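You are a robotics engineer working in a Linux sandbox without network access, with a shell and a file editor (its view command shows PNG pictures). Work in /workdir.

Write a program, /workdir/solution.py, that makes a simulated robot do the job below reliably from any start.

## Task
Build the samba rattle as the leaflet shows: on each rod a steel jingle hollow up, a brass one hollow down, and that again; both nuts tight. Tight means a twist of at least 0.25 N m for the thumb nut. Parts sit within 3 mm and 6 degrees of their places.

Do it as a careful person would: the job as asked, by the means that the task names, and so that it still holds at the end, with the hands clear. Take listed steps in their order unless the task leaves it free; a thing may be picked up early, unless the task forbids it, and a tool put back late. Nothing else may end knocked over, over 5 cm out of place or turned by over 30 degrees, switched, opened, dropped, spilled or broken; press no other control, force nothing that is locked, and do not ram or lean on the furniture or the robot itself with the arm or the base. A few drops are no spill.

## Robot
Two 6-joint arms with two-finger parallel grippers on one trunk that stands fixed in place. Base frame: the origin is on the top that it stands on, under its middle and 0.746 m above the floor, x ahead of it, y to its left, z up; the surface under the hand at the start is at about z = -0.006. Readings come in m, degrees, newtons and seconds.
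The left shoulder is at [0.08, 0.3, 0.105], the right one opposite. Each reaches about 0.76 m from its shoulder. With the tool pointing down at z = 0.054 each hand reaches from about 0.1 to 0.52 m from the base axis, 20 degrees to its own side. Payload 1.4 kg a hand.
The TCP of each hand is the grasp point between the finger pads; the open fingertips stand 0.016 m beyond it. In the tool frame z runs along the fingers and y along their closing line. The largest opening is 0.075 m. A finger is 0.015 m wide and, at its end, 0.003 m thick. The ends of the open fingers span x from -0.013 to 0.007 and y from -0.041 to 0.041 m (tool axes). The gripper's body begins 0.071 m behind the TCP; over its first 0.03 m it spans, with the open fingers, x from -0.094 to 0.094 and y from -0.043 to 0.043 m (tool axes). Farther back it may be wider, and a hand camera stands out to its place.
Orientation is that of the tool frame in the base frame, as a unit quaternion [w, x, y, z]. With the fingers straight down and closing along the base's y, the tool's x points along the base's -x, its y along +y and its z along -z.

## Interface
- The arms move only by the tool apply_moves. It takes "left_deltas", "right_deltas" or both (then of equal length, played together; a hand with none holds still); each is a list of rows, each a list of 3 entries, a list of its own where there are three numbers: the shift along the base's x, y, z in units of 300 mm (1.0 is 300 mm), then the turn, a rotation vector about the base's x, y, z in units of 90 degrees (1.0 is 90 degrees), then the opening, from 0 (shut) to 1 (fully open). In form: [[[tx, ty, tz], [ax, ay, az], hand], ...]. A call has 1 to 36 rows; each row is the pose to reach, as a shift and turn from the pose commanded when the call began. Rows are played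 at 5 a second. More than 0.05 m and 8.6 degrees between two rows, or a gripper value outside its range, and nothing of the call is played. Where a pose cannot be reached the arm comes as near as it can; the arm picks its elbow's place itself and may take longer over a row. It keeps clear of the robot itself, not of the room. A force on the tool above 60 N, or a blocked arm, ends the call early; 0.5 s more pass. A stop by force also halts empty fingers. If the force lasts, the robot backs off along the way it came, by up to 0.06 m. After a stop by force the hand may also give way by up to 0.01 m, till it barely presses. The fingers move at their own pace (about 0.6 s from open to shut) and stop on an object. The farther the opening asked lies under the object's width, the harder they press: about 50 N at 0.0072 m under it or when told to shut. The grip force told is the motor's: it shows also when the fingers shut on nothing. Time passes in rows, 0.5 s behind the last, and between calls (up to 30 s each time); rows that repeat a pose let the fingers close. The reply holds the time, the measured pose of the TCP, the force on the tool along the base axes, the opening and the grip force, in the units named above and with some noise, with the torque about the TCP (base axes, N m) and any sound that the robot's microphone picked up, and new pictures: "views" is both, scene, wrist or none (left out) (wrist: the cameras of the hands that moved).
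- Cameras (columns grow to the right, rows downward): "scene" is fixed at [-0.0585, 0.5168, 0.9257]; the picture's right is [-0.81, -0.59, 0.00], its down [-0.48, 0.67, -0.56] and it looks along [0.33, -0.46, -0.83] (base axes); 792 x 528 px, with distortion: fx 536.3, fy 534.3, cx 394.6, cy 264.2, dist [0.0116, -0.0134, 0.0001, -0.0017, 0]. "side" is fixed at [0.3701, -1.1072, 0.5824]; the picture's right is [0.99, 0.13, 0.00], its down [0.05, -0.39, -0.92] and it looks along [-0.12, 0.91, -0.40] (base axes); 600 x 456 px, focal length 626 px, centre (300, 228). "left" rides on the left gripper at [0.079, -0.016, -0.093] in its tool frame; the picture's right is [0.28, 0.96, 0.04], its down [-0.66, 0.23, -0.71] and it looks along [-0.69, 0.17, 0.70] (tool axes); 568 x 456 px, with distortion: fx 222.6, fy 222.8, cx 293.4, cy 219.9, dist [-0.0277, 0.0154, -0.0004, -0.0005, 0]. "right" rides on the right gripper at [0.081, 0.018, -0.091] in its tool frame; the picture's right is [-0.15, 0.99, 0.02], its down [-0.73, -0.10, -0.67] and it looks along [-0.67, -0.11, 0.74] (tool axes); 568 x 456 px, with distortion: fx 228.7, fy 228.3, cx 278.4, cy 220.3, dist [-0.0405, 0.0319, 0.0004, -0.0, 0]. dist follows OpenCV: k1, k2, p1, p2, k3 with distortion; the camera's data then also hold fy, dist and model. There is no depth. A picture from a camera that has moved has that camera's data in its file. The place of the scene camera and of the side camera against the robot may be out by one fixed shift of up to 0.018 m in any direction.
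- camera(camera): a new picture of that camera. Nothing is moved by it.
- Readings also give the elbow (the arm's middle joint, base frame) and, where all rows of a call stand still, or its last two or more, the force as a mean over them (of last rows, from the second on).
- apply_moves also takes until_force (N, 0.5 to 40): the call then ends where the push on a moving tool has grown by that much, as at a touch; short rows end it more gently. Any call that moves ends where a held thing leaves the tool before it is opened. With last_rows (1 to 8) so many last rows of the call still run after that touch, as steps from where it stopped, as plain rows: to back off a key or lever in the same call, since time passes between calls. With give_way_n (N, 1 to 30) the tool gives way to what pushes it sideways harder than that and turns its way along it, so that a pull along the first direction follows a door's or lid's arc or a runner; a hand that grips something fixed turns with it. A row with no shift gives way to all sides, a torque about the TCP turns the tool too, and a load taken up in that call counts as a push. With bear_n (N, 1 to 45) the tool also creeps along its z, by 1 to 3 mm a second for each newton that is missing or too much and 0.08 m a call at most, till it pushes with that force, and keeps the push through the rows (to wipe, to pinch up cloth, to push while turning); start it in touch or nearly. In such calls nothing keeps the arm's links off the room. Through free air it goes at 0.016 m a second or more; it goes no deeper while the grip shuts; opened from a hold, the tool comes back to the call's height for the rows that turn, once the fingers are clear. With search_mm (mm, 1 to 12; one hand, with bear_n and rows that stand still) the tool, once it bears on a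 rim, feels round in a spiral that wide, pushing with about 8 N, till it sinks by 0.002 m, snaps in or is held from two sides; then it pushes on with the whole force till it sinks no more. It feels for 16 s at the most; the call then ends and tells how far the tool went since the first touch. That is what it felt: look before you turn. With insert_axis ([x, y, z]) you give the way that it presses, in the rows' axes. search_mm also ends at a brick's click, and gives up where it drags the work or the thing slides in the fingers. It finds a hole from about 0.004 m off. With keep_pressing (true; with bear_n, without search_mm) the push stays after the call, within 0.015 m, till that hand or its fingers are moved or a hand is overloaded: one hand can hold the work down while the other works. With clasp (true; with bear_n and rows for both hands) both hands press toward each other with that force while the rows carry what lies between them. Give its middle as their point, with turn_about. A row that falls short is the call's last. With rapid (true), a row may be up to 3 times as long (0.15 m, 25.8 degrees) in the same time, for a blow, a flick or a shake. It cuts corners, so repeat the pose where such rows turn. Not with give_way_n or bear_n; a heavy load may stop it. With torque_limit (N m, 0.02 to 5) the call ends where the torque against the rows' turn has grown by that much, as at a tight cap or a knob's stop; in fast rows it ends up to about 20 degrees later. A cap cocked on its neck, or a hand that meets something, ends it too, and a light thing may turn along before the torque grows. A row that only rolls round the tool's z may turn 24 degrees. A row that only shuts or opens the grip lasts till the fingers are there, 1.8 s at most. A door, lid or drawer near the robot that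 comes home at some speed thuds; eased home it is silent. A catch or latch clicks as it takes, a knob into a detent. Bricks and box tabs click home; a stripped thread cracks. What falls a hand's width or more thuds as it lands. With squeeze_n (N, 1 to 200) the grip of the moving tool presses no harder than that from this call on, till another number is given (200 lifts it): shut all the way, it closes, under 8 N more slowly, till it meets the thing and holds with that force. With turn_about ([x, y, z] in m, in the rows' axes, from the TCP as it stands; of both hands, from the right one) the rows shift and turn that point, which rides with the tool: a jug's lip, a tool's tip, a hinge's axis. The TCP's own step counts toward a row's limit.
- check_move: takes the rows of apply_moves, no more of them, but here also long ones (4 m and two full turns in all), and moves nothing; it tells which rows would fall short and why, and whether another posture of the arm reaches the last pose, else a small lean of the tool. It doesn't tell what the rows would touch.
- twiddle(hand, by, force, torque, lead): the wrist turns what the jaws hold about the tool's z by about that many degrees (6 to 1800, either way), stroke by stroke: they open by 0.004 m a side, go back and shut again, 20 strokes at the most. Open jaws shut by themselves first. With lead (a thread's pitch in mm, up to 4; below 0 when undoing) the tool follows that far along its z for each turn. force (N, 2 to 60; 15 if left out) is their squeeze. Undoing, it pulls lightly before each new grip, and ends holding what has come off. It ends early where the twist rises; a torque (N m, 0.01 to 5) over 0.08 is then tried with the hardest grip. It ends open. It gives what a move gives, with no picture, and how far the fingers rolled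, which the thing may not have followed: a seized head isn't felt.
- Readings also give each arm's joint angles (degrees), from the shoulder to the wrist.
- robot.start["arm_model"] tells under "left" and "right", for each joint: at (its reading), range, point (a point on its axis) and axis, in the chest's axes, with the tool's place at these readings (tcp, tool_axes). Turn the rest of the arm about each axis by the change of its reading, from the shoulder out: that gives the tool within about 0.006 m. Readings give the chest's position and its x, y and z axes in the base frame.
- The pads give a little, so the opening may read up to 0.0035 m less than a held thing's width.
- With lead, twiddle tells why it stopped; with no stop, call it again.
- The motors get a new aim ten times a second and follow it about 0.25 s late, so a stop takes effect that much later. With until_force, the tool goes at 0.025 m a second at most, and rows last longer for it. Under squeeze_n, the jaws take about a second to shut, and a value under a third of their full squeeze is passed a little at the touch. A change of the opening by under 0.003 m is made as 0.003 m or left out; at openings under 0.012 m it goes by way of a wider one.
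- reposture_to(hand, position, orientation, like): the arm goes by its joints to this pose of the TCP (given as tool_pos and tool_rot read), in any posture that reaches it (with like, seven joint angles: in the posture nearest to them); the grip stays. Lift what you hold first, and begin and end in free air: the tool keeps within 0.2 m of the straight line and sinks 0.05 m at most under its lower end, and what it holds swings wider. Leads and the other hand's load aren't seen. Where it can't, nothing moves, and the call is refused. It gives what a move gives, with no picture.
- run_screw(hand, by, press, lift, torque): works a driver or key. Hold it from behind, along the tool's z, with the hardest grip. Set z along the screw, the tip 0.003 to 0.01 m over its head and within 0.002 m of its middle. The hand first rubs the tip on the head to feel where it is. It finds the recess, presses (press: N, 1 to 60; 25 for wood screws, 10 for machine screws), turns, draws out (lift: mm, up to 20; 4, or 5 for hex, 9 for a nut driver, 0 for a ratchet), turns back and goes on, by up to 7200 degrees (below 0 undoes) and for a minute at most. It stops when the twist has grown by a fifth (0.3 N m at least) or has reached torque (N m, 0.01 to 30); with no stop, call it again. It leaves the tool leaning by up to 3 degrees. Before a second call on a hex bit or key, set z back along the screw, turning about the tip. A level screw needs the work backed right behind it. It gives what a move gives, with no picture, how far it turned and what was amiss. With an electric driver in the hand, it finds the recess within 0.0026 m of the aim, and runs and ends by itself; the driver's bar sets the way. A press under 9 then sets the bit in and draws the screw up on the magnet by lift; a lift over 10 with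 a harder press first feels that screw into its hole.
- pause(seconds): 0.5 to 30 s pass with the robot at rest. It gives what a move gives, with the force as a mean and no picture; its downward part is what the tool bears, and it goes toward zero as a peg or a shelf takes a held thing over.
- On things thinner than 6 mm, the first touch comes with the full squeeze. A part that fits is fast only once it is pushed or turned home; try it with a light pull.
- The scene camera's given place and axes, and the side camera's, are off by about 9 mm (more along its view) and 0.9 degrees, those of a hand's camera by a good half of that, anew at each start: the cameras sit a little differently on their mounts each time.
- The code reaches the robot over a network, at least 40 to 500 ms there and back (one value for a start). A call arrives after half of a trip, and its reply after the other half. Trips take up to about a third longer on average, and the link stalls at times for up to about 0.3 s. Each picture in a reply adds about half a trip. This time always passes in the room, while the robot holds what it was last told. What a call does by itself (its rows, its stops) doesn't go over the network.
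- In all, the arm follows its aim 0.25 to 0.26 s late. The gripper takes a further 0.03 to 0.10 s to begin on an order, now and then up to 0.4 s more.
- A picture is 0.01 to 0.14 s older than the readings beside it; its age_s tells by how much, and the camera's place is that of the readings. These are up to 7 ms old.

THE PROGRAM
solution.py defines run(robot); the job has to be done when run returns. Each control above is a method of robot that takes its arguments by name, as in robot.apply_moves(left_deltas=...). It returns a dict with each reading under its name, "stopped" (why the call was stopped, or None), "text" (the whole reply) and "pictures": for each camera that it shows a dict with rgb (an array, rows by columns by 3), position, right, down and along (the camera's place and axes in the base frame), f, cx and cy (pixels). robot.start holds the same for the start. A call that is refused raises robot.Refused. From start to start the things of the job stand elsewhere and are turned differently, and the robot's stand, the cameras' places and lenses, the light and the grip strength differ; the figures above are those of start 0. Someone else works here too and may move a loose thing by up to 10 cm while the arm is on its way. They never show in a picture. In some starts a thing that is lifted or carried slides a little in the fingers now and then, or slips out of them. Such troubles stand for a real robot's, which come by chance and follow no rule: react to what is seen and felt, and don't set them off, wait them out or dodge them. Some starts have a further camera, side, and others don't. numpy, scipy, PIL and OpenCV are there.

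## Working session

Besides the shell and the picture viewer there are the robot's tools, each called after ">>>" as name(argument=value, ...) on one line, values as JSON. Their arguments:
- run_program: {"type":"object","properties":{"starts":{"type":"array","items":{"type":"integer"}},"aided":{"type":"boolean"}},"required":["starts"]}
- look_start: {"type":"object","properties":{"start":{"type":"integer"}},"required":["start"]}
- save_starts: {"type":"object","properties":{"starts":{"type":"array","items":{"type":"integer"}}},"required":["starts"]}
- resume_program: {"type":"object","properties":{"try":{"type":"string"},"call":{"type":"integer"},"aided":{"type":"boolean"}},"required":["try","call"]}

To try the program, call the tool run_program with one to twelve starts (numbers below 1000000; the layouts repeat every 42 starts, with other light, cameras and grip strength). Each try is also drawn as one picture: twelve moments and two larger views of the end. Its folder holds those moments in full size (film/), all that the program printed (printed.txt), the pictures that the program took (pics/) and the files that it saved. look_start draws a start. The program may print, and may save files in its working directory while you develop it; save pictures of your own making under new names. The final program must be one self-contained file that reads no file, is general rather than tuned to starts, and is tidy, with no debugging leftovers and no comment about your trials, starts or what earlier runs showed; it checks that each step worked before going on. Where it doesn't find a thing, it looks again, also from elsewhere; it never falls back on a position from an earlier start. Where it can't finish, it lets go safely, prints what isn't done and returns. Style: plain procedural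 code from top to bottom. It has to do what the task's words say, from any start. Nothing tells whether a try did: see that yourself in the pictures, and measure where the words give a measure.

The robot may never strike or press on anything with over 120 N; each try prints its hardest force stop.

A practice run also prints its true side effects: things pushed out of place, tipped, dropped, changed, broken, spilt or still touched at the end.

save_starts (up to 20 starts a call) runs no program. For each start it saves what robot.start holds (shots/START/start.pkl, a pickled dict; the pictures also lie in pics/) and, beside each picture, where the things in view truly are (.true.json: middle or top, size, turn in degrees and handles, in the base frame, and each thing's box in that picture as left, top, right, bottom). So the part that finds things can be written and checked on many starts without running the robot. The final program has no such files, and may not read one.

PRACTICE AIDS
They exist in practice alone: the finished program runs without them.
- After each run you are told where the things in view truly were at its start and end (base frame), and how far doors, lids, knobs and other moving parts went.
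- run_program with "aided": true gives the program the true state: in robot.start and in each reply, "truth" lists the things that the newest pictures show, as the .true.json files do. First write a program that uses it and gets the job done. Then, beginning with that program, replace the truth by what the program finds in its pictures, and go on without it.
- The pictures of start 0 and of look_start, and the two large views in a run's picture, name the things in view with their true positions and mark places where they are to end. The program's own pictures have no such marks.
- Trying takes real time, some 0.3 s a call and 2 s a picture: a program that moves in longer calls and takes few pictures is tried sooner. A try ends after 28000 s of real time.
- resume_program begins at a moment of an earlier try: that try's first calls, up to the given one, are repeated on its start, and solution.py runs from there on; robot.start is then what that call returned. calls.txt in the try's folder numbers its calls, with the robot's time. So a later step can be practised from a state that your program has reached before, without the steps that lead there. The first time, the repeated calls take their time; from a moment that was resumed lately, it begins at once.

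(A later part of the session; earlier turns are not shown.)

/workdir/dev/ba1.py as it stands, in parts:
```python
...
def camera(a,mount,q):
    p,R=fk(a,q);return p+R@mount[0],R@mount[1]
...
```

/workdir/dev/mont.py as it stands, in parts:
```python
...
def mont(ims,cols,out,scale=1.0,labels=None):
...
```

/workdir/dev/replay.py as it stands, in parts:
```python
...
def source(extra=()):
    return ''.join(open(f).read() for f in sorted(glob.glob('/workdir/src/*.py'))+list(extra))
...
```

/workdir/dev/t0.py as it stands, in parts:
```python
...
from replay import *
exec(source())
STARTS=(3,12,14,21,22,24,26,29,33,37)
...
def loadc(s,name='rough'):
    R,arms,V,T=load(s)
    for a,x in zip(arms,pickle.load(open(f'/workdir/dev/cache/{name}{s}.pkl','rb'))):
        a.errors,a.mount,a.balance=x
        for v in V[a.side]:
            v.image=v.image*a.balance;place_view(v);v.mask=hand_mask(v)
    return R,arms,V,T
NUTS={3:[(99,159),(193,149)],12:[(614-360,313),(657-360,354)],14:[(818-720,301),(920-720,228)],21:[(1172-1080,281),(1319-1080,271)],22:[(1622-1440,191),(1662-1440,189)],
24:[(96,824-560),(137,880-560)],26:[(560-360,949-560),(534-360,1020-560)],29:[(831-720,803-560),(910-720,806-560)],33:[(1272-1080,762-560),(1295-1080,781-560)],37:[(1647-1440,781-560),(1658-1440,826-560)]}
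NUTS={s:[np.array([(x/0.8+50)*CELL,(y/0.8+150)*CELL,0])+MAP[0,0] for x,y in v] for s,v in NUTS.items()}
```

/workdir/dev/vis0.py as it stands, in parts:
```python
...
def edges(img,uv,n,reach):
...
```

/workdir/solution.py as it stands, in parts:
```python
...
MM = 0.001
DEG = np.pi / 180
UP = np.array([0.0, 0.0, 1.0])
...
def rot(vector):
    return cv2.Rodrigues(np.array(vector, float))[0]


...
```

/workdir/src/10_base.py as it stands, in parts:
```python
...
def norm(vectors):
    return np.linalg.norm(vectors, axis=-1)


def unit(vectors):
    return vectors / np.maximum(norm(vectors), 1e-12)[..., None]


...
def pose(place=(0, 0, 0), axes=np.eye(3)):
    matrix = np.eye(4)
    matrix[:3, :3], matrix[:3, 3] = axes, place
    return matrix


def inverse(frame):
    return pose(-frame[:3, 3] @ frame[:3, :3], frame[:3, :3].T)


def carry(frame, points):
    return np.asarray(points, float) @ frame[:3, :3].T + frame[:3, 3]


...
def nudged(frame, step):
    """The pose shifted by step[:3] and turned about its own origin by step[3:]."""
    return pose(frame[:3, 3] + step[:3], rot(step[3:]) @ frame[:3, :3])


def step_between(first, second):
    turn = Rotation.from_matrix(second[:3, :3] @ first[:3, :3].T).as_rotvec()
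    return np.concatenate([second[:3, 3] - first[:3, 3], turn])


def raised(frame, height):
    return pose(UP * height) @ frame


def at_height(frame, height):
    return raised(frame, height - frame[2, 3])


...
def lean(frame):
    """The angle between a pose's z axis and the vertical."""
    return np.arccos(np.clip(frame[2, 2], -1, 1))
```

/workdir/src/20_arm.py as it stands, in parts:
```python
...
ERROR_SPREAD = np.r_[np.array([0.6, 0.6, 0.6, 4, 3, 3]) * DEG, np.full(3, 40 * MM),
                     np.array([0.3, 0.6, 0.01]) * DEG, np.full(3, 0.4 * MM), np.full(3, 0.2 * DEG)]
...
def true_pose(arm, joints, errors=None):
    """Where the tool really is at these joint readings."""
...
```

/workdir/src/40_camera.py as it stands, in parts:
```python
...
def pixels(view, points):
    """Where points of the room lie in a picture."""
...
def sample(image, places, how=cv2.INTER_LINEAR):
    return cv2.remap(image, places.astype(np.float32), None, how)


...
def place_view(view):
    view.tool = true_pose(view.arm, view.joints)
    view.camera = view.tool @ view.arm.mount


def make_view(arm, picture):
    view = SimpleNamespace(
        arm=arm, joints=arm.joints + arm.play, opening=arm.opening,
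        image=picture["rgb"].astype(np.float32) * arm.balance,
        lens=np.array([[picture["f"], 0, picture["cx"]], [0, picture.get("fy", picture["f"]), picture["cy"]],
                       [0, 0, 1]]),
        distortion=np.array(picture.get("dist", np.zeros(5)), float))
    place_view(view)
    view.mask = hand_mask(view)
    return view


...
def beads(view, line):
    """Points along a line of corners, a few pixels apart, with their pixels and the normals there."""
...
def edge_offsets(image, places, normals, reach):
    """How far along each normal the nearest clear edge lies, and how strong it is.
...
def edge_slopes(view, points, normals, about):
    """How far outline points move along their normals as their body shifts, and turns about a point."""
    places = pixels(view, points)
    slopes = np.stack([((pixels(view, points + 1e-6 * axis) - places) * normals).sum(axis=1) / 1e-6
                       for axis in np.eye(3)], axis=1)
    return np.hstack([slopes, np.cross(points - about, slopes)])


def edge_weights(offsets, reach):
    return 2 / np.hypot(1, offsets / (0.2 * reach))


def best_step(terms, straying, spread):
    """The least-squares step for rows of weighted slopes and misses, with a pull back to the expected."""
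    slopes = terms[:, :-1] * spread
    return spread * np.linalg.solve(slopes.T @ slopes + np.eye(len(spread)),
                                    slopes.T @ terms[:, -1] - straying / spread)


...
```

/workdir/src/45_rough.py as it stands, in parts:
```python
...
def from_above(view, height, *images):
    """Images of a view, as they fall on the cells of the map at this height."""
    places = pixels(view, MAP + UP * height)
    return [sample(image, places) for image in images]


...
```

View /tmp/a.png

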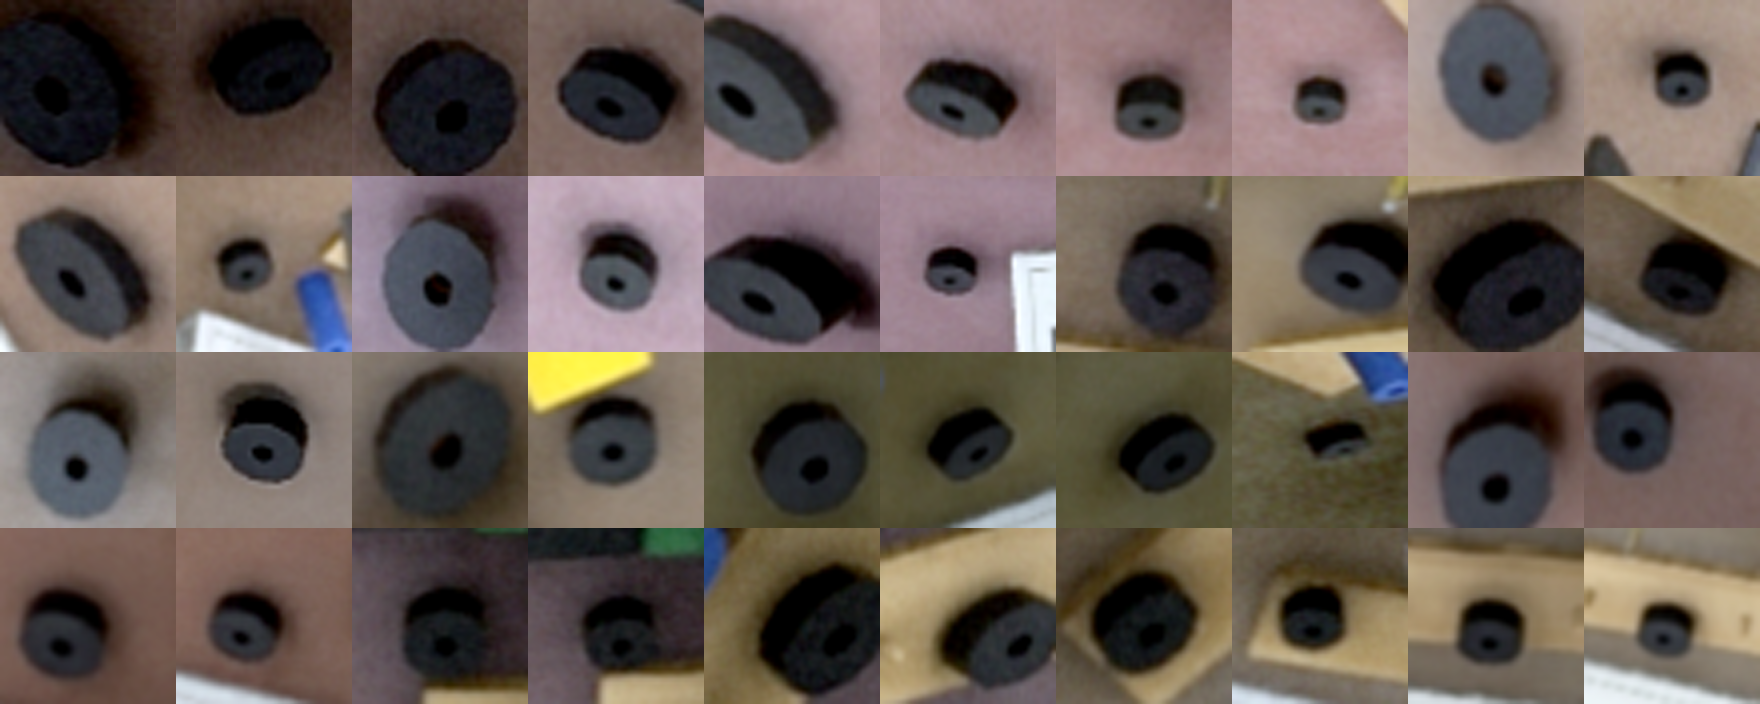

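```bash
cd /workdir && cat > src/42_parts.py <<'E'


# ---------------------------------------------------------------- the parts

def ring(radius, *heights, x=0, count=36):
    angles = np.arange(count) * 2 * np.pi / count
    return MM * np.array([[x + radius * np.cos(a), radius * np.sin(a), z] for z in heights for a in angles])


def corners(xs, ys, zs):
    return MM * np.array(list(product(xs, ys, zs)))


RODS, POSTS = (-56, 0, 56), (-106, 106)    # in mm along the frame

# A part is drawn from convex pieces: those of its own colour, and marks that only show as edges.
BODIES = {
    "frame": [corners((-150, 150), (-17.55, 17.55), (0, 16.9))] + [corners([x], (-15, 15), [17.3]) for x in (-124.7, 124.7)],
    "rail": [corners((-125.1, 125.1), (-16.14, 16.14), (-4.8, 5))],
    "steel": [np.vstack([ring(21.88, -0.5, 0.5), ring(6, -5)])],
    "brass": [np.vstack([ring(21.75, -0.5, 0.5), ring(6, 5)])],
    "sleeve": [ring(8.73, -22.5, 22.3)],
    "nut": [ring(13, -6, 6)]}
MARKS = {
    "frame": [ring(2.89, 72, 87.3, x=x) for x in POSTS],
    "rail": [ring(3.5, 5, x=x) for x in POSTS] + [ring(2.85, 5, x=x) for x in RODS],
    "steel": [], "brass": [],
    "sleeve": [ring(3.3, 22.3)],
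    "nut": [ring(3.2, 6)]}
STORED_AT = {"frame": 0, "rail": 19 * MM, "steel": 24.75 * MM, "brass": 17.6 * MM, "sleeve": 22.5 * MM, "nut": 6 * MM}


def likeness(view, kind):
    """How much each pixel looks like this kind of part."""
    if kind not in view.likeness:
        red, green, blue = np.moveaxis(np.log(cv2.GaussianBlur(view.image, (0, 0), 0.7) + 3), -1, 0)
        bright = np.maximum(np.maximum(red, green), blue)
        red, blue = red - green, blue - green
        if kind == "frame":
            like = np.clip((np.minimum(-red, -1.8 * blue) - 0.1) / 0.4, 0, 1)
        elif kind in ("rail", "brass"):
            like = np.clip((np.minimum(red, 0) - blue - 0.4) / 0.45, 0, 1)
        elif kind == "sleeve":
            like = np.clip((blue - 0.5 * red - 0.2) / 0.5, 0, 1)
        elif kind == "steel":
            like = np.clip(1.2 - np.hypot(1.5 * red + 0.04, blue) / 0.3, 0, 1) * np.clip((bright - 4.1) / 0.4, 0, 1)
        else:
            like = -2 * np.maximum(bright, 3.4) - 3 * np.clip(np.abs(red), 0, 0.2)
        view.likeness[kind] = like.astype(np.float32)
    return view.likeness[kind]


def silhouettes(view, pieces, place):
    """Points, pixels and outward normals along the visible outlines of convex pieces."""
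    found = [(np.zeros((0, 3)), np.zeros((0, 2)), np.zeros((0, 2)))]
    for piece in pieces:
        rays = unit(carry(inverse(view.camera) @ place, piece))
        middle = rays.mean(axis=0)
        if middle[2] > 0.1:
            flat = rays[:, :2] / (rays @ middle)[:, None]
            order = cv2.convexHull(flat.astype(np.float32), returnPoints=False)[:, 0]
            found.append(beads(view, carry(place, piece[np.r_[order, order[0]]])))
    points, places, normals = map(np.vstack, zip(*found))
    columns, rows = np.clip(places.round().astype(int), 0, np.array(view.mask.shape[::-1]) - 1).T
    shown = (view.mask[rows, columns] > 0) & (carry(inverse(view.camera), points)[:, 2] > 10 * MM)
    return points[shown], places[shown], normals[shown]


def edge_terms(view, kind, place, reach):
    """Weighted slopes and misses of a part's edges in a view, and which points of its outline fit."""
    terms, fitting = [np.zeros((0, 7))], np.zeros(0, bool)
    like = likeness(view, kind)
    for pieces in (BODIES, MARKS) if reach <= 3 else (BODIES,):
        points, places, normals = silhouettes(view, pieces[kind], place)
        if len(points):
            offsets, strength = edge_offsets(view.image if reach <= 3 else 60 * like, places, normals, reach)
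            clear = strength > (4 if kind == "nut" else 8)
            if pieces is BODIES:
                inner, outer = sample(like, places + (offsets + [[-2], [2]])[..., None] * normals)
                clear &= inner - outer > 0.2
                fitting = clear & (np.abs(offsets) < 1)
            weights = edge_weights(offsets, reach) * clear
            terms.append(np.c_[edge_slopes(view, points, normals, place[:3, 3]), offsets] * weights[:, None])
    return np.vstack(terms), fitting


def fitted(views, kind, guess, spread, reaches=(6, 4, 3, 3, 2, 2, 2)):
    """The pose that fits a part's edges best, and the share of its outline that is borne out."""
    place = guess
    for reach in reaches:
        terms, fitting = map(np.concatenate, zip(*[edge_terms(view, kind, place, reach) for view in views]))
        place = nudged(place, best_step(terms, step_between(guess, place), spread))
    return place, fitting.sum() / (len(fitting) + 4)


def leeway(across, up, tilt, turn):
    return np.array([across * MM, across * MM, up * MM, tilt * DEG, tilt * DEG, turn * DEG])
E
cat > src/47_fine.py <<'E'


def blended(views, height, image_of):
    """One map from many views, each cell mostly from the views nearest to it."""
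    total, weights = 0, 1e-9
    for view in views:
        image, mask = from_above(view, height, image_of(view), view.mask)
        weight = mask / norm(MAP - view.camera[:3, 3]) ** 6
        total, weights = total + image * weight, weights + weight
    return np.where(weights > 1e-9, total / weights, np.nan).astype(np.float32)


def candidates(views, kind):
    """Likely poses for parts of a kind, the likeliest first: where the map has their colour and shape."""
    if kind in ("frame", "rail"):
        rim = np.vstack([corners(np.linspace(-118, 118, 10), (-17, 17), [0]), corners((-125, 125), (-8, 0, 8), [0])])
        outward = np.where(np.abs(rim) >= [125 * MM, 17 * MM, 1], np.sign(rim), 0)
        turns = np.arange(0, 180, 2) * DEG
    else:
        rim = ring(BODIES[kind][0][0, 0] / MM, 0, count=16)
        outward, turns = unit(rim), [0]
    level = blended(views, max(STORED_AT[kind], 12 * MM), lambda view: likeness(view, kind))
    plain = np.nan_to_num(level, nan=np.nanmedian(level))
    cells = np.flatnonzero(cv2.morphologyEx(plain, cv2.MORPH_GRADIENT, np.ones((25, 25))) > 0.3)
    scores, headings = np.zeros(level.size), np.zeros(level.size)
    for turn in turns:
        inner, outer = [np.round((rim + side * outward) @ rot(-UP * turn) / CELL).astype(int) @ [1, level.shape[1], 0]
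                        for side in (-5 * MM, 7 * MM)]
        score = np.mean([np.nan_to_num(level.take(cells + a, mode="clip") - level.take(cells + b, mode="clip"),
                                       nan=0.1).clip(-0.5, 0.5) for a, b in zip(inner, outer)], axis=0) * 2
        better = score > scores[cells]
        scores[cells[better]], headings[cells[better]] = score[better], turn
    scores = cv2.GaussianBlur(scores.reshape(level.shape), (0, 0), 0.8).ravel()
    places, found = MAP.reshape(-1, 3), []
    while scores.max() > 0.4 and len(found) < 12:
        best = scores.argmax()
        found.append(pose(places[best] + UP * STORED_AT[kind], rot(UP * headings[best])))
        found[-1][3, 0] = scores[best] * 1e-12  # dev
        scores[norm(places - places[best]) < max(1.5 * norm(rim).max(), 20 * MM)] = 0
    return found


def fine_calibration(arms, views):
    """Fit the arms' errors, together with the places of the larger parts, to those parts' edges."""
    kinds, guesses = zip(*[(kind, place) for kind, count in (("frame", 1), ("rail", 1), ("steel", 6), ("brass", 6))
                           for place in candidates(views, kind)[:count]])
    places, expected = list(guesses), [arm.errors for arm in arms]
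    spread = np.concatenate([ERROR_SPREAD] * 2 + [
        leeway(10, 0.1, 0.05, 3) if kind == "frame" else leeway(10, 0.5, 1, 3) for kind in kinds])
    for reach in (12, 9, 6, 4, 3, 3, 2, 2):
        rows = []
        for view in views:
            arm, column = view.arm, 18 * (view.arm is arms[1])
            twists = np.array([step_between(view.tool, true_pose(arm, view.joints, arm.errors + 1e-6 * one)) / 1e-6
                               for one in np.eye(18)])
            for index, (kind, place) in enumerate(zip(kinds, places)):
                if norm(place[:3, 3] - view.camera[:3, 3]) < 0.48:
                    terms = edge_terms(view, kind, place, reach)[0] * 0.4
                    shifts = twists[:, :3] + np.cross(twists[:, 3:], place[:3, 3] - view.tool[:3, 3])
                    row = np.zeros((len(terms), len(spread) + 1))
                    row[:, column:column + 18] = -terms[:, :6] @ np.c_[shifts, twists[:, 3:]].T
                    row[:, 36 + 6 * index:42 + 6 * index], row[:, -1] = terms[:, :6], terms[:, 6]
                    rows.append(row)
        straying = [arm.errors - errors for arm, errors in zip(arms, expected)] + list(map(step_between, guesses, places))
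        step = best_step(np.vstack(rows), np.concatenate(straying), spread)
        for arm, change in zip(arms, step[:36].reshape(2, 18)):
            arm.errors = arm.errors + change
        places = list(map(nudged, places, step[36:].reshape(-1, 6)))
        for view in views:
            place_view(view)
    arms[0].dbg = kinds, guesses, places, np.vstack(rows)[:, -1]  # dev
E
python3 - <<'E'
p='/workdir/src/40_camera.py';s=open(p).read()
s=s.replace("opening=arm.opening,\n","opening=arm.opening, likeness={},\n")
open(p,'w').write(s)
E
cat > /tmp/t.py <<'E'
exec(open('/workdir/dev/t0.py').read())
NM=dict(frame='rattle frame',rail='top rail',steel='steel jingle',brass='brass jingle')
for s in map(int,sys.argv[1:]):
    R,arms,V,T=loadc(s);t=time.time();views=V['left']+V['right']
    e0=[a.errors for a in arms]
    fine_calibration(arms,views)
    k,g,p,r=arms[0].dbg
    tz=[t['foot_top_z'][0] for t in T if 'frame' in t['name']][0]
    P=np.array([x[:3,3] for x in p]);Q=np.array([min([t['centre'] for t in T if t['name']==NM[kk]],key=lambda c:norm(c-x[:3,3])) for kk,x in zip(k,p)])
    z=P[:,0]+1j*P[:,1];w=Q[:,0]+1j*Q[:,1];A=np.c_[z,np.ones(len(z))];c=np.linalg.lstsq(A,w,rcond=None)[0]
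    print(s,len(k),'minscore %.2f'%min(x[3,0]*1e12 for x in g),'res',np.percentile(np.abs(r[r!=0])/.8,[50,90]),'scale %.4f'%abs(c[0]),'shift',np.round((w-z).mean()*1e3,1),'fit %.2f'%(np.abs(A@c-w).max()*1e3),'t',round(time.time()-t))
    print('   dz',np.array([(x-y)[2,3]*1e3 for x,y in zip(p,g)]).round(1),'tilt',np.array([lean(x)/DEG for x in p]).round(0))
    for a,e in zip(arms,e0):print('   ',((a.errors-e)/np.r_[[DEG]*6,[MM]*3,[DEG]*3,[MM]*3,[DEG]*3]).round(1))
    pickle.dump([(a.errors,a.mount,a.balance) for a in arms],open(f'/workdir/dev/cache/fine{s}.pkl','wb'))
E
export OMP_NUM_THREADS=1; python3 /tmp/t.py 3 12 14 21 22 > /tmp/o1 & python3 /tmp/t.py 24 26 29 33 37 > /tmp/o2; wait; cat /tmp/o1 /tmp/o2
```

```text
3 14 minscore 0.92 res [0.2  0.35] scale 0.9977 shift (1+0.5j) fit 0.67 t 8
   dz [-0.   0.   0.2 -0.1 -0.1  0.1 -0.  -0.  -0.   0.2  0.   0.1  0.2  0.2] tilt [0. 0. 0. 0. 0. 0. 0. 0. 0. 0. 1. 0. 0. 0.]
    [ 0.2 -0.   0.3 -0.3  0.2  0.6  0.7  1.3  0.5  0.1 -0.1 -0.   0.5  0.   0.2 -0.2  0.1 -0. ]
    [ 0.2 -0.2  0.3 -0.2  0.   0.  -0.3 -1.3  3.   0.1  0.3  0.   0.2 -0.   0.6 -0.1  0.1  0. ]
12 14 minscore 0.94 res [0.21 0.36] scale 0.9990 shift (2+0.1j) fit 0.92 t 6
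   dz [ 0.  -0.5 -0.  -0.   0.  -0.  -0.  -0.1 -0.  -0.1 -0.  -0.1  0.  -0.2] tilt [0. 1. 0. 0. 0. 0. 0. 0. 0. 0. 0. 0. 0. 0.]
    [ 0.2  0.1  0.1 -0.2  0.2  0.4 -1.1  0.7  4.   0.  -0.1 -0.   0.1  0.1  0.2 -0.1  0.2 -0. ]
    [ 0.2  0.  -0.1  0.2  0.2  0.5  0.  -1.4  4.5 -0.   0.1  0.   0.2  0.2  0.   0.1  0.  -0. ]
14 14 minscore 0.91 res [0.18 0.35] scale 0.9984 shift (2.3-4.2j) fit 0.72 t 8
   dz [ 0.  -0.2 -0.   0.1 -0.1  0.1 -0.   0.  -0.  -0.1  0.2  0.2 -0.1  0.1] tilt [0. 1. 0. 0. 0. 0. 0. 0. 0. 0. 0. 1. 0. 1.]
    [ 0.  -0.3 -0.4  0.4 -0.  -0.2 -0.7 -1.6 -2.2 -0.1  0.1 -0.   0.2 -0.1  0.3  0.1 -0.   0. ]
    [ 0.1 -0.4  0.4 -0.3  0.   0.2  2.5  3.9  1.4 -0.1  0.2  0.   0.1  0.3  0.1  0.   0.2 -0.1]
21 14 minscore 0.99 res [0.18 0.35] scale 0.9986 shift (1.9-0.3j) fit 0.69 t 7
   dz [-0.  -0.4  0.   0.2 -0.   0.  -0.  -0.   0.3 -0.   0.1  0.  -0.1  0.3] tilt [0. 0. 0. 0. 0. 0. 0. 0. 0. 0. 0. 1. 0. 1.]
    [ 0.4 -0.1  0.5 -0.5  0.  -0.  -1.1  3.9 -0.3 -0.1 -0.3 -0.   0.2 -0.   0.1  0.1  0.1  0. ]
    [ 0.4 -0.1  0.5 -0.1  0.1  0.5  4.  -0.8  3.2  0.5  0.3  0.   0.5  0.2  0.1  0.1  0.2 -0. ]
22 14 minscore 0.94 res [0.2  0.35] scale 0.9986 shift (0.3+0.4j) fit 0.62 t 7
   dz [ 0.  -0.2 -0.3  0.   0.1 -0.2 -0.2 -0.   0.   0.   0.1 -0.1  0.  -0.1] tilt [0. 1. 0. 0. 0. 0. 0. 0. 0. 0. 0. 0. 0. 0.]
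    [ 0.1 -0.4  0.3 -0.2  0.  -0.1  0.7 -0.2  0.9 -0.   0.2 -0.   0.3  0.1 -0.2  0.  -0.  -0. ]
    [-0.   0.  -0.3  0.1 -0.  -0.1 -0.4 -0.9  2.9  0.2  0.4 -0.   0.2  0.5  0.6 -0.   0.1 -0.1]
24 14 minscore 0.99 res [0.2  0.35] scale 1.0001 shift (-0.6-0.9j) fit 0.86 t 8
   dz [-0.  -0.4  0.1  0.1 -0.1  0.3 -0.  -0.1  0.   0.   0.1 -0.1  0.2  0.3] tilt [0. 0. 0. 0. 0. 0. 0. 0. 0. 0. 1. 1. 0. 0.]
    [ 0.1 -0.1 -0.2  0.3  0.1  0.2  2.2  0.8 -3.4  0.1  0.1 -0.   0.7  0.3 -0.1 -0.1 -0.  -0.1]
    [ 0.1 -0.1  1.1 -0.9 -0.1 -0.1  0.7 -0.8  2.   0.2 -0.3  0.  -0.4  0.4  0.4 -0.   0.3 -0.1]
26 14 minscore 0.97 res [0.22 0.37] scale 1.0005 shift (1.1-0.8j) fit 1.30 t 7
   dz [ 0.  -0.3 -0.  -0.   0.   0.   0.   0.   0.1  0.1  0.1 -0.1  0.1 -0. ] tilt [0. 0. 0. 0. 0. 0. 0. 0. 0. 0. 0. 0. 0. 1.]
    [-0.   0.   0.3 -0.2 -0.1  0.   0.9 -0.1 -0.   0.2 -0.3  0.  -0.   0.2 -0.2  0.   0.1 -0. ]
    [-0.2 -0.1  0.1  0.1  0.2  0.5  0.1  4.   2.   0.   0.2 -0.  -0.3  0.1  0.2  0.1  0.1 -0. ]
29 14 minscore 0.91 res [0.2  0.37] scale 1.0006 shift (-2.6+10.3j) fit 3.59 t 7
   dz [ 0.  -0.2  0.1  0.1  0.1 -0.1 -0.2 -0.2  0.   0.   0.1  0.2 -0.  -0. ] tilt [0. 1. 0. 0. 0. 0. 0. 0. 0. 0. 1. 0. 1. 0.]
    [-0.6  0.6  0.2 -0.4  0.1  0.2  0.9  3.5  2.6  0.3 -0.1  0.  -0.1 -0.3  0.2 -0.2 -0.1  0.1]
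    [-0.5 -0.   0.6 -0.2  0.1  0.1 -1.4 -7.2  7.3  0.3  0.2 -0.   0.1  0.2  0.3  0.  -0.  -0. ]
33 14 minscore 0.95 res [0.26 0.37] scale 0.9986 shift (-2.5-1.9j) fit 1.00 t 7
   dz [ 0.  -0.4  0.   0.  -0.1  0.  -0.1 -0.1 -0.   0.3  0.2 -0.1 -0.2 -0.4] tilt [0. 0. 0. 0. 0. 0. 0. 0. 0. 0. 1. 0. 1. 0.]
    [-0.3 -0.2 -0.5  0.3  0.2  0.5  2.  -0.6 -2.6  0.   0.7  0.   0.5  0.1  0.1 -0.1  0.1 -0. ]
    [-0.1 -1.   2.1 -1.4  0.2  0.4  1.6  1.8  6.7  0.   0.6 -0.   0.3  0.6  0.1  0.2  0.2 -0.1]
37 14 minscore 0.98 res [0.21 0.36] scale 0.9987 shift (1.1+0.2j) fit 0.68 t 7
   dz [-0.  -0.3  0.  -0.   0.   0.1  0.2  0.   0.1 -0.1  0.1  0.2  0.2 -0. ] tilt [0. 0. 0. 0. 0. 0. 0. 0. 0. 0. 0. 1. 0. 0.]
    [ 0.6 -0.2  0.6 -0.5 -0.1 -0.1 -1.6  5.   8.6  0.   0.7 -0.   0.4 -0.1  0.1  0.  -0.1  0. ]
    [ 0.5 -0.1  0.   0.1  0.2  0.2  0.6 -2.8  3.7  0.3 -0.2  0.   0.2  0.2 -0.1  0.1 -0.1 -0. ]
```

```bash
cd /workdir && cat >> src/42_parts.py <<'E'


def searched(views, kind, guesses, shifts):
    """Of the guessed poses and their shifts, the one whose outline best parts the part's colour from the rest."""
    results = []
    for guess in guesses:
        score, count = np.zeros(len(shifts)), 4
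        for view in views:
            points, _, normals = silhouettes(view, BODIES[kind], guess)
            every = len(points) // 60 + 1
            if len(points):
                places = pixels(view, points[::every] + shifts[:, None])
                inner, outer = [sample(likeness(view, kind), places + side * normals[::every]) for side in (-2, 2)]
                score += (np.clip(inner - outer, -0.3, 0.6) * sample(view.mask, places)).sum(axis=1)
                count += places.shape[1]
        score = score / count - 0.5 * norm(shifts)
        results.append((score.max(), pose(shifts[score.argmax()]) @ guess))
    return max(results, key=lambda result: result[0])[1]


def level_shifts(most, step=2):
    return corners(np.arange(-most, most + 0.1, step), np.arange(-most, most + 0.1, step), [0])
E
cat > /tmp/t.py <<'E'
exec(open('/workdir/dev/t0.py').read())
def nearest(views,kind,p,n=5):
    vs=[v for v in views if sample(v.mask,pixels(v,carry(p,ring(20,0,count=6)))[None]).all()]
    return sorted(vs,key=lambda v:norm(v.camera[:3,3]-p[:3,3]))[:n]
D=[]
for s in map(int,sys.argv[1:]):
    R,arms,V,T=loadc(s,'fine');t=time.time();views=V['left']+V['right']
    for kind in('sleeve','nut'):
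        tr=NUTS[s] if kind=='nut' else [t['centre'] for t in T if 'sleeve' in t['name']]
        o=''
        for c in candidates(views,kind):
            vs=nearest(views,kind,c)
            if not vs: continue
            gs=[c,raised(c,8*MM)]
            if kind=='sleeve': gs+=[at_height(c,8.7*MM)@pose(axes=rot(UP*a*DEG)@rot([0,np.pi/2,0])) for a in range(0,180,15)]
            g=searched(vs,kind,gs,level_shifts(30 if kind=='sleeve' else 12))
            p,sup=fitted(vs,kind,g,leeway(3,2,0.1,10),(4,3,3,2,2))
            d=min(norm((np.array(x)-p[:3,3])[:2]) for x in tr)
            if d<0.02 or sup>0.4: o+=f" {'T' if d<0.02 else 'F'+str(p[:2,3])}(c{c[3,0]*1e12:.2f} s{sup:.2f} z{p[2,3]*1e3:.1f} n{len(vs)})"
            if d<0.02 and kind=='nut': D.append((vs,p))
        print(s,kind,o)
def cost(r,h,rh):
    BODIES['nut']=[ring(r,-6,h-6)];MARKS['nut']=[ring(rh,h-6)];t=0
    for vs,p in D:
        g=at_height(p,(6 if p[2,3]<0.01 else 14)*MM)
        q,_=fitted(vs[:3],'nut',g,leeway(3,.2,0.1,1),(2,2))
        for v in vs[:3]:
            x=edge_terms(v,'nut',q,2)[0][:,-1];t+=np.where(x==0,.64,x*x).mean()
    return t/len(D)/3
for r in(12.6,13,13.4,13.8): print(r,[round(cost(r,h,3.2),3) for h in(10,11,12,13,14)])
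print([round(cost(13,12,h),3) for h in(2.8,3,3.2,3.4,3.6)])
E
export OMP_NUM_THREADS=1; python3 /tmp/t.py 3 12 14 21 22 > /tmp/o1 & python3 /tmp/t.py 24 26 29 33 37 > /tmp/o2; wait; cat /tmp/o1 /tmp/o2
```

```text
3 sleeve  T(c0.96 s0.93 z23.4 n5) T(c0.80 s0.94 z21.5 n5) T(c0.80 s0.93 z21.5 n5) T(c0.76 s0.91 z21.6 n5) T(c0.52 s0.93 z23.4 n5)
3 nut  T(c1.00 s0.89 z7.9 n5) T(c1.00 s0.76 z10.2 n5) F[-0.19 -0.72](c0.81 s0.55 z14.7 n1)
12 sleeve  T(c0.99 s0.93 z22.8 n4) T(c0.87 s0.94 z21.0 n5) T(c0.71 s0.94 z21.0 n5) T(c0.63 s0.97 z21.6 n5) F[-0.17 -0.74](c0.55 s0.46 z9.4 n2) F[-0.17 -0.74](c0.44 s0.42 z8.3 n1) T(c0.41 s0.97 z21.6 n5)
12 nut  T(c1.00 s0.94 z9.1 n5) F[0.66 0.29](c1.00 s0.87 z9.9 n5) F[-0.13 -0.69](c0.96 s0.42 z15.3 n1) T(c0.91 s0.82 z11.4 n5)
14 sleeve  T(c0.89 s0.85 z21.4 n5) T(c0.82 s0.94 z22.7 n5) T(c0.69 s0.92 z22.3 n5) T(c0.63 s0.92 z21.8 n5) T(c0.63 s0.94 z22.8 n5) T(c0.62 s0.88 z21.3 n5) T(c0.61 s0.93 z22.3 n5)
14 nut  T(c1.00 s0.87 z9.4 n5) T(c1.00 s0.90 z8.7 n5) F[-0.19 -0.54](c0.92 s0.45 z15.4 n1) F[-0.17 -0.58](c0.89 s0.50 z8.0 n2)
21 sleeve  F[ 0.68 -0.93](c0.95 s0.45 z12.2 n5) T(c0.94 s0.96 z22.1 n5) F[ 0.72 -0.92](c0.93 s0.51 z10.9 n5) T(c0.85 s0.62 z28.6 n3) F[ 0.39 -0.81](c0.83 s0.52 z9.4 n2) F[ 0.38 -0.74](c0.81 s0.46 z8.6 n2)
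21 nut  T(c1.00 s0.93 z9.6 n5) T(c1.00 s0.85 z8.6 n5) F[ 0.49 -0.76](c1.00 s0.52 z12.5 n4) F[ 0.63 -0.74](c1.00 s0.49 z15.3 n5) F[ 0.4  -0.78](c0.99 s0.53 z11.4 n2) F[ 0.55 -0.69](c0.97 s0.41 z11.8 n5) F[ 0.56 -0.77](c0.95 s0.50 z13.4 n5)
22 sleeve  T(c0.92 s0.94 z22.3 n5) T(c0.79 s0.86 z8.6 n5) T(c0.73 s0.91 z8.5 n5) T(c0.62 s0.94 z22.3 n5) T(c0.51 s0.91 z8.5 n5)
22 nut  T(c1.00 s0.84 z8.7 n5) T(c1.00 s0.85 z8.5 n5) F[-0.21 -0.49](c0.83 s0.46 z14.1 n1)
12.6 [np.float64(0.449), np.float64(0.43), np.float64(0.411), np.float64(0.381), np.float64(0.356)]
13 [np.float64(0.444), np.float64(0.421), np.float64(0.406), np.float64(0.374), np.float64(0.35)]
13.4 [np.float64(0.455), np.float64(0.445), np.float64(0.426), np.float64(0.399), np.float64(0.395)]
13.8 [np.float64(0.479), np.float64(0.469), np.float64(0.447), np.float64(0.43), np.float64(0.429)]
[np.float64(0.415), np.float64(0.412), np.float64(0.406), np.float64(0.408), np.float64(0.417)]
24 sleeve  T(c0.95 s0.86 z22.1 n4) F[ 0.4  -0.89](c0.88 s0.47 z9.0 n3) T(c0.80 s0.96 z21.5 n5) T(c0.79 s0.96 z21.4 n5) T(c0.76 s0.96 z21.5 n5) F[ 0.4  -0.86](c0.74 s0.42 z8.0 n3) T(c0.72 s0.96 z21.3 n5) F[ 0.4  -0.86](c0.69 s0.54 z9.3 n3) F[ 0.13 -0.83](c0.66 s0.45 z8.1 n3)
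24 nut  T(c1.00 s0.84 z8.9 n5) F[ 0.24 -0.89](c1.00 s0.47 z5.9 n2) F[ 0.19 -0.87](c0.99 s0.44 z12.5 n3) T(c0.99 s0.89 z9.5 n5) F[ 0.18 -0.79](c0.99 s0.59 z14.2 n3) F[ 0.23 -0.77](c0.99 s0.52 z14.3 n4) F[ 0.14 -0.76](c0.99 s0.51 z13.9 n4) F[ 0.31 -0.82](c0.98 s0.45 z13.5 n2) F[ 0.15 -0.87](c0.97 s0.48 z12.2 n3)
26 sleeve  T(c0.97 s0.79 z30.3 n5) T(c0.93 s0.93 z31.0 n5) F[ 0.44 -0.66](c0.86 s0.50 z10.3 n2) F[ 0.44 -0.63](c0.84 s0.45 z8.3 n2) F[ 0.65 -0.55](c0.81 s0.52 z9.9 n5)
26 nut  T(c0.99 s0.81 z9.8 n5) F[ 0.49 -0.56](c0.98 s0.47 z15.4 n5) F[0.11 0.62](c0.96 s0.47 z14.4 n4)
29 sleeve  T(c0.99 s0.67 z27.5 n5) F[ 0.37 -0.76](c0.85 s0.42 z8.0 n2) T(c0.80 s0.95 z22.2 n5)
29 nut  T(c1.00 s0.51 z13.2 n5) T(c1.00 s0.75 z8.3 n5) F[ 0.2  -0.79](c0.97 s0.43 z12.6 n3) F[ 0.14 -0.73](c0.97 s0.42 z6.5 n4) F[ 0.15 -0.79](c0.96 s0.43 z13.0 n4) F[ 0.34 -0.79](c0.94 s0.45 z5.1 n2)
33 sleeve  T(c0.97 s0.92 z22.6 n5) T(c0.90 s0.72 z23.4 n5) F[ 0.22 -0.92](c0.84 s0.57 z9.9 n1)
33 nut  T(c1.00 s0.71 z16.5 n5) F[ 0.49 -0.88](c1.00 s0.48 z14.5 n2) F[ 0.22 -0.88](c1.00 s0.46 z5.7 n2) T(c1.00 s0.62 z9.1 n5) F[ 0.44 -0.86](c0.98 s0.45 z14.5 n2) F[ 0.35 -0.89](c0.96 s0.50 z12.8 n2)
37 sleeve  T(c0.99 s0.93 z22.4 n5) T(c0.96 s0.94 z22.1 n5) F[ 0.07 -0.86](c0.87 s0.41 z7.8 n3) F[ 0.34 -0.9 ](c0.85 s0.46 z8.2 n2) F[ 0.07 -0.85](c0.76 s0.43 z9.4 n3) F[ 0.34 -0.9 ](c0.74 s0.46 z8.2 n2) F[ 0.07 -0.85](c0.72 s0.43 z10.1 n3)
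37 nut  T(c1.00 s0.75 z15.5 n5) T(c1.00 s0.79 z16.9 n5) F[ 0.25 -0.84](c0.99 s0.55 z14.0 n4) F[ 0.09 -0.79](c0.98 s0.41 z14.3 n4) F[ 0.12 -0.84](c0.98 s0.60 z5.9 n3) F[ 0.18 -0.79](c0.95 s0.45 z13.5 n3)
12.6 [np.float64(0.459), np.float64(0.425), np.float64(0.391), np.float64(0.371), np.float64(0.36)]
13 [np.float64(0.462), np.float64(0.433), np.float64(0.41), np.float64(0.39), np.float64(0.381)]
13.4 [np.float64(0.484), np.float64(0.457), np.float64(0.442), np.float64(0.421), np.float64(0.416)]
13.8 [np.float64(0.504), np.float64(0.486), np.float64(0.46), np.float64(0.446), np.float64(0.441)]
[np.float64(0.403), np.float64(0.406), np.float64(0.41), np.float64(0.411), np.float64(0.417)]
```

```bash
cd /workdir && cat > src/48_table.py <<'E'


def table_map(views, middle):
    """For each cell of the map, how far it lies inside the open table, clear of walls and leaflet."""
    red, green, blue = [blended(views, 0, lambda view: np.log(view.image[..., channel] + 3)) for channel in range(3)]
    colour = cv2.GaussianBlur(np.nan_to_num(np.dstack([red - green, blue - green, 0.12 * green])), (0, 0), 1)
    table = np.median(colour[norm(MAP - middle) < 0.25], axis=0)
    plain = (norm(colour - table) < 0.04 + 0.25 * norm(table[:2])).astype(np.uint8)
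    plain = cv2.morphologyEx(plain, cv2.MORPH_OPEN, np.ones((3, 3), np.uint8))
    outline = max(cv2.findContours(plain, cv2.RETR_EXTERNAL, cv2.CHAIN_APPROX_SIMPLE)[0], key=cv2.contourArea)
    inside = cv2.fillPoly(np.zeros_like(plain), [outline], 1)
    global DBG; DBG = plain, np.exp(np.dstack([blue, green, red]))  # dev
    return CELL * (cv2.distanceTransform(inside, cv2.DIST_L2, 5) - cv2.distanceTransform(1 - inside, cv2.DIST_L2, 5))
E
cat > /tmp/t2.py <<'E'
exec(open('/workdir/dev/t0.py').read())
ims=[]
for s in STARTS:
    R,arms,V,T=loadc(s,'fine');views=V['left']+V['right']
    m=table_map(views,[t['centre'] for t in T if 'rail' in t['name']][0])
    im=np.nan_to_num(DBG[1]).clip(0,255).astype(np.uint8)
    im[DBG[0]>0,1]+=30;im[np.abs(m)<0.004]=(0,0,255)
    ims.append(im[100:900,30:530])
mont(ims,5,'/tmp/a.png',0.65,STARTS)
E
python3 /tmp/t2.py
```

```text
(no output)
```

View /tmp/a.png

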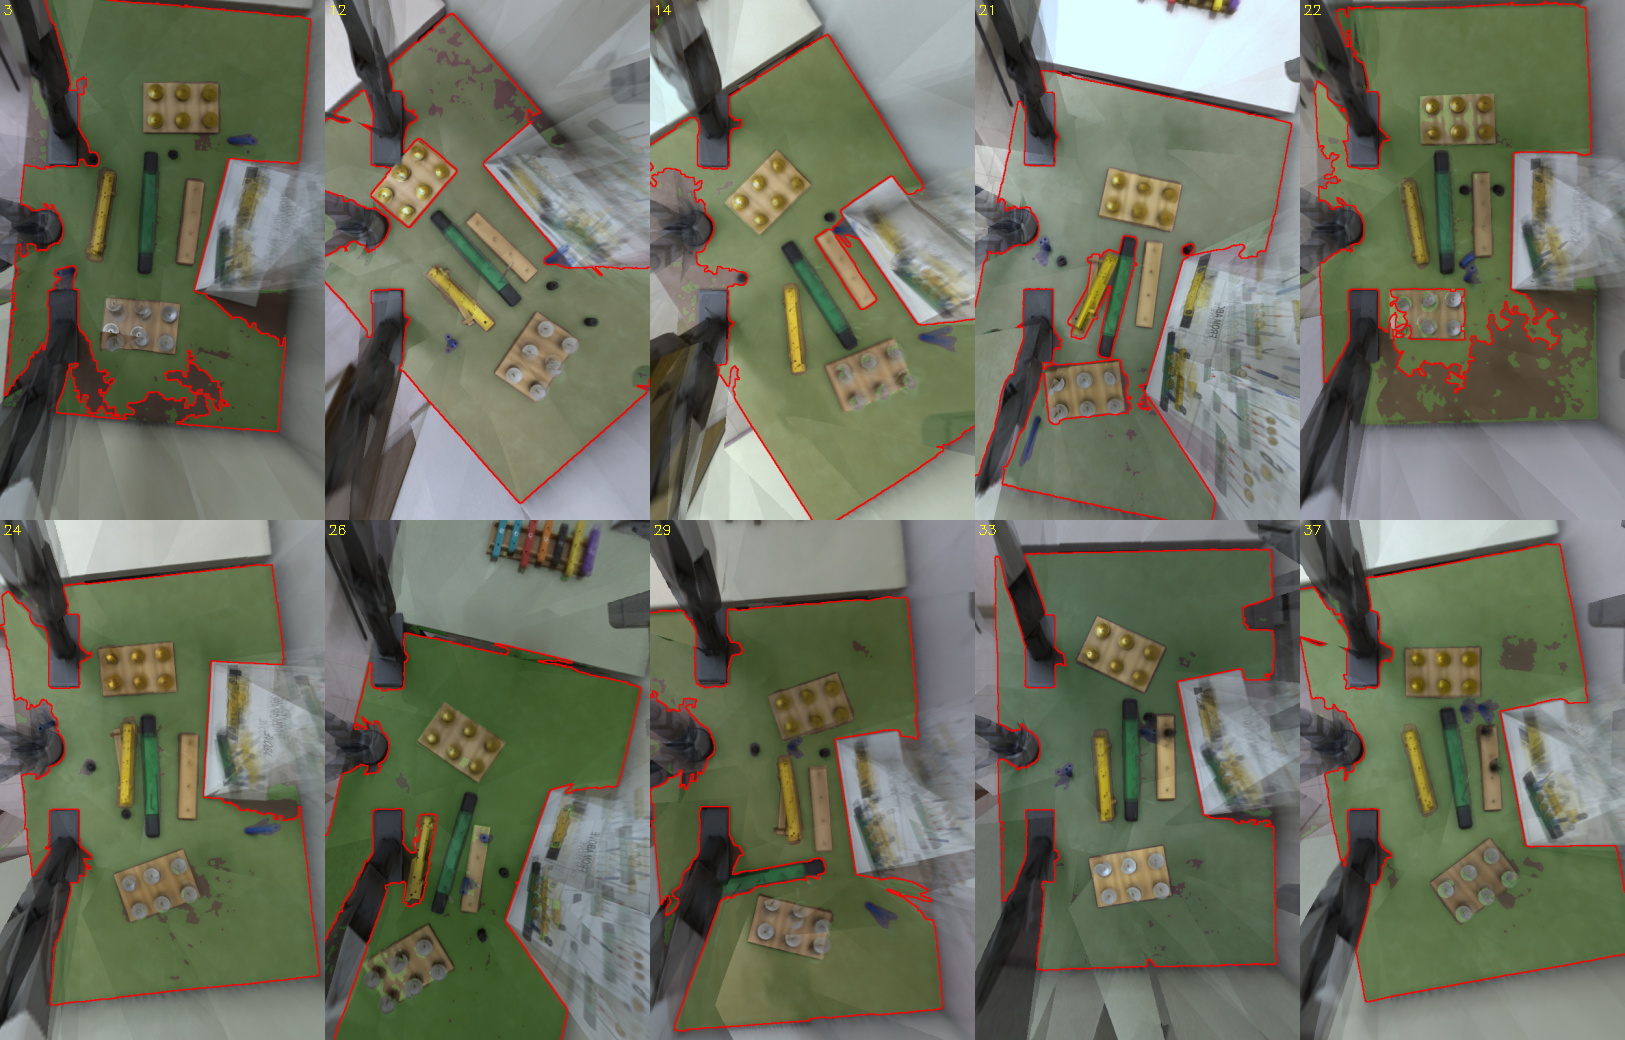

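```bash
cd /workdir && cat > src/48_table.py <<'E'


def table_map(views, middle):
    """For each cell of the map, how far it lies inside the open table, clear of walls and leaflet."""
    red, green, blue = [blended(views, 0, lambda view: np.log(view.image[..., channel] + 3)) for channel in range(3)]
    tint = cv2.GaussianBlur(np.nan_to_num(np.dstack([red - green + 0.02, 0.5 * (blue - green)])), (0, 0), 1)
    usual = np.median(tint[norm(MAP - middle) < 0.25], axis=0)
    wooden = (tint[..., 0] > 0.1) & (tint[..., 1] < -0.08)
    plain = (tint @ usual > 0.55 * usual @ usual) & (unit(tint) @ unit(usual) > 0.85) | wooden
    plain = cv2.morphologyEx(plain.astype(np.uint8), cv2.MORPH_OPEN, np.ones((3, 3), np.uint8))
    outline = max(cv2.findContours(plain, cv2.RETR_EXTERNAL, cv2.CHAIN_APPROX_SIMPLE)[0], key=cv2.contourArea)
    inside = cv2.morphologyEx(cv2.fillPoly(np.zeros_like(plain), [outline], 1), cv2.MORPH_CLOSE,
                              cv2.getStructuringElement(cv2.MORPH_ELLIPSE, (25, 25)))
    global DBG; DBG = plain, np.exp(np.dstack([blue, green, red]))  # dev
    return CELL * (cv2.distanceTransform(inside, cv2.DIST_L2, 5) - cv2.distanceTransform(1 - inside, cv2.DIST_L2, 5))
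E
python3 /tmp/t2.py &
cat > /tmp/t.py <<'E'
exec(open('/workdir/dev/t0.py').read().replace("exec(source())","exec(source().replace('np.maximum(bright, 3.4)','np.maximum(bright, 3.0)'))"))
def nearest(views,kind,p,n=5):
    vs=[v for v in views if sample(v.mask,pixels(v,carry(p,ring(20,0,count=6)))[None]).all()]
    return sorted(vs,key=lambda v:norm(v.camera[:3,3]-p[:3,3]))[:n]
D=[]
BODIES['nut']=[ring(12.8,-8,8)];MARKS['nut']=[ring(3.2,8)]
for s in (3,12,14,21,22,24,26):
    R,arms,V,T=loadc(s,'fine');t=time.time();views=V['left']+V['right'];kind='nut'
    for c in NUTS[s]:
        c=pose(c+UP*8*MM);vs=nearest(views,kind,c,4)
        g=searched(vs,kind,[c],level_shifts(24))
        p,sup=fitted(vs,kind,g,leeway(3,2,0.1,10),(4,3,3,2,2));print(s,p[:3,3]*1e3,round(sup,2));D.append((vs,p))
def cost(r,h,rh):
    BODIES['nut']=[ring(r,-8,h-8)];MARKS['nut']=[ring(rh,h-8)];t=0
    for vs,p in D:
        q,_=fitted(vs,'nut',at_height(p,8*MM),leeway(3,.2,0.1,1),(2,2))
        for v in vs:
            x=edge_terms(v,'nut',q,2)[0][:,-1];t+=np.where(x==0,.64,x*x).mean()
    return round(float(t/len(D)/4),3)
for r in(12.2,12.5,12.8,13.1): print(r,[cost(r,h,3.2) for h in(13,14,15,16,17)])
print([cost(12.7,15,h) for h in(2.6,2.8,3,3.2,3.4,3.6)])
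E
python3 /tmp/t.py; wait
```

```text
3 [ 146.94 -209.88    8.19] 0.76
3 [ 388.86 -226.36    5.41] 0.77
12 [549.31 179.4    7.19] 0.68
12 [663.76 288.99   7.39] 0.6
14 [142.6  153.54   7.52] 0.69
14 [405.53 -32.76   7.25] 0.67
21 [127.13 102.74   7.66] 0.78
21 [507.3   69.19   6.94] 0.73
22 [ 360.92 -116.39    6.73] 0.63
22 [ 462.74 -120.37    6.53] 0.66
24 [138.96  58.19   7.78] 0.71
24 [245.03 201.72   6.57] 0.61
26 [405.   379.54   8.02] 0.65
26 [339.02 568.08   7.21] 0.46
12.2 [0.41, 0.375, 0.349, 0.352, 0.388]
12.5 [0.394, 0.355, 0.336, 0.341, 0.378]
12.8 [0.38, 0.349, 0.337, 0.355, 0.396]
13.1 [0.392, 0.366, 0.366, 0.387, 0.424]
[0.33, 0.327, 0.327, 0.333, 0.344, 0.355]
```

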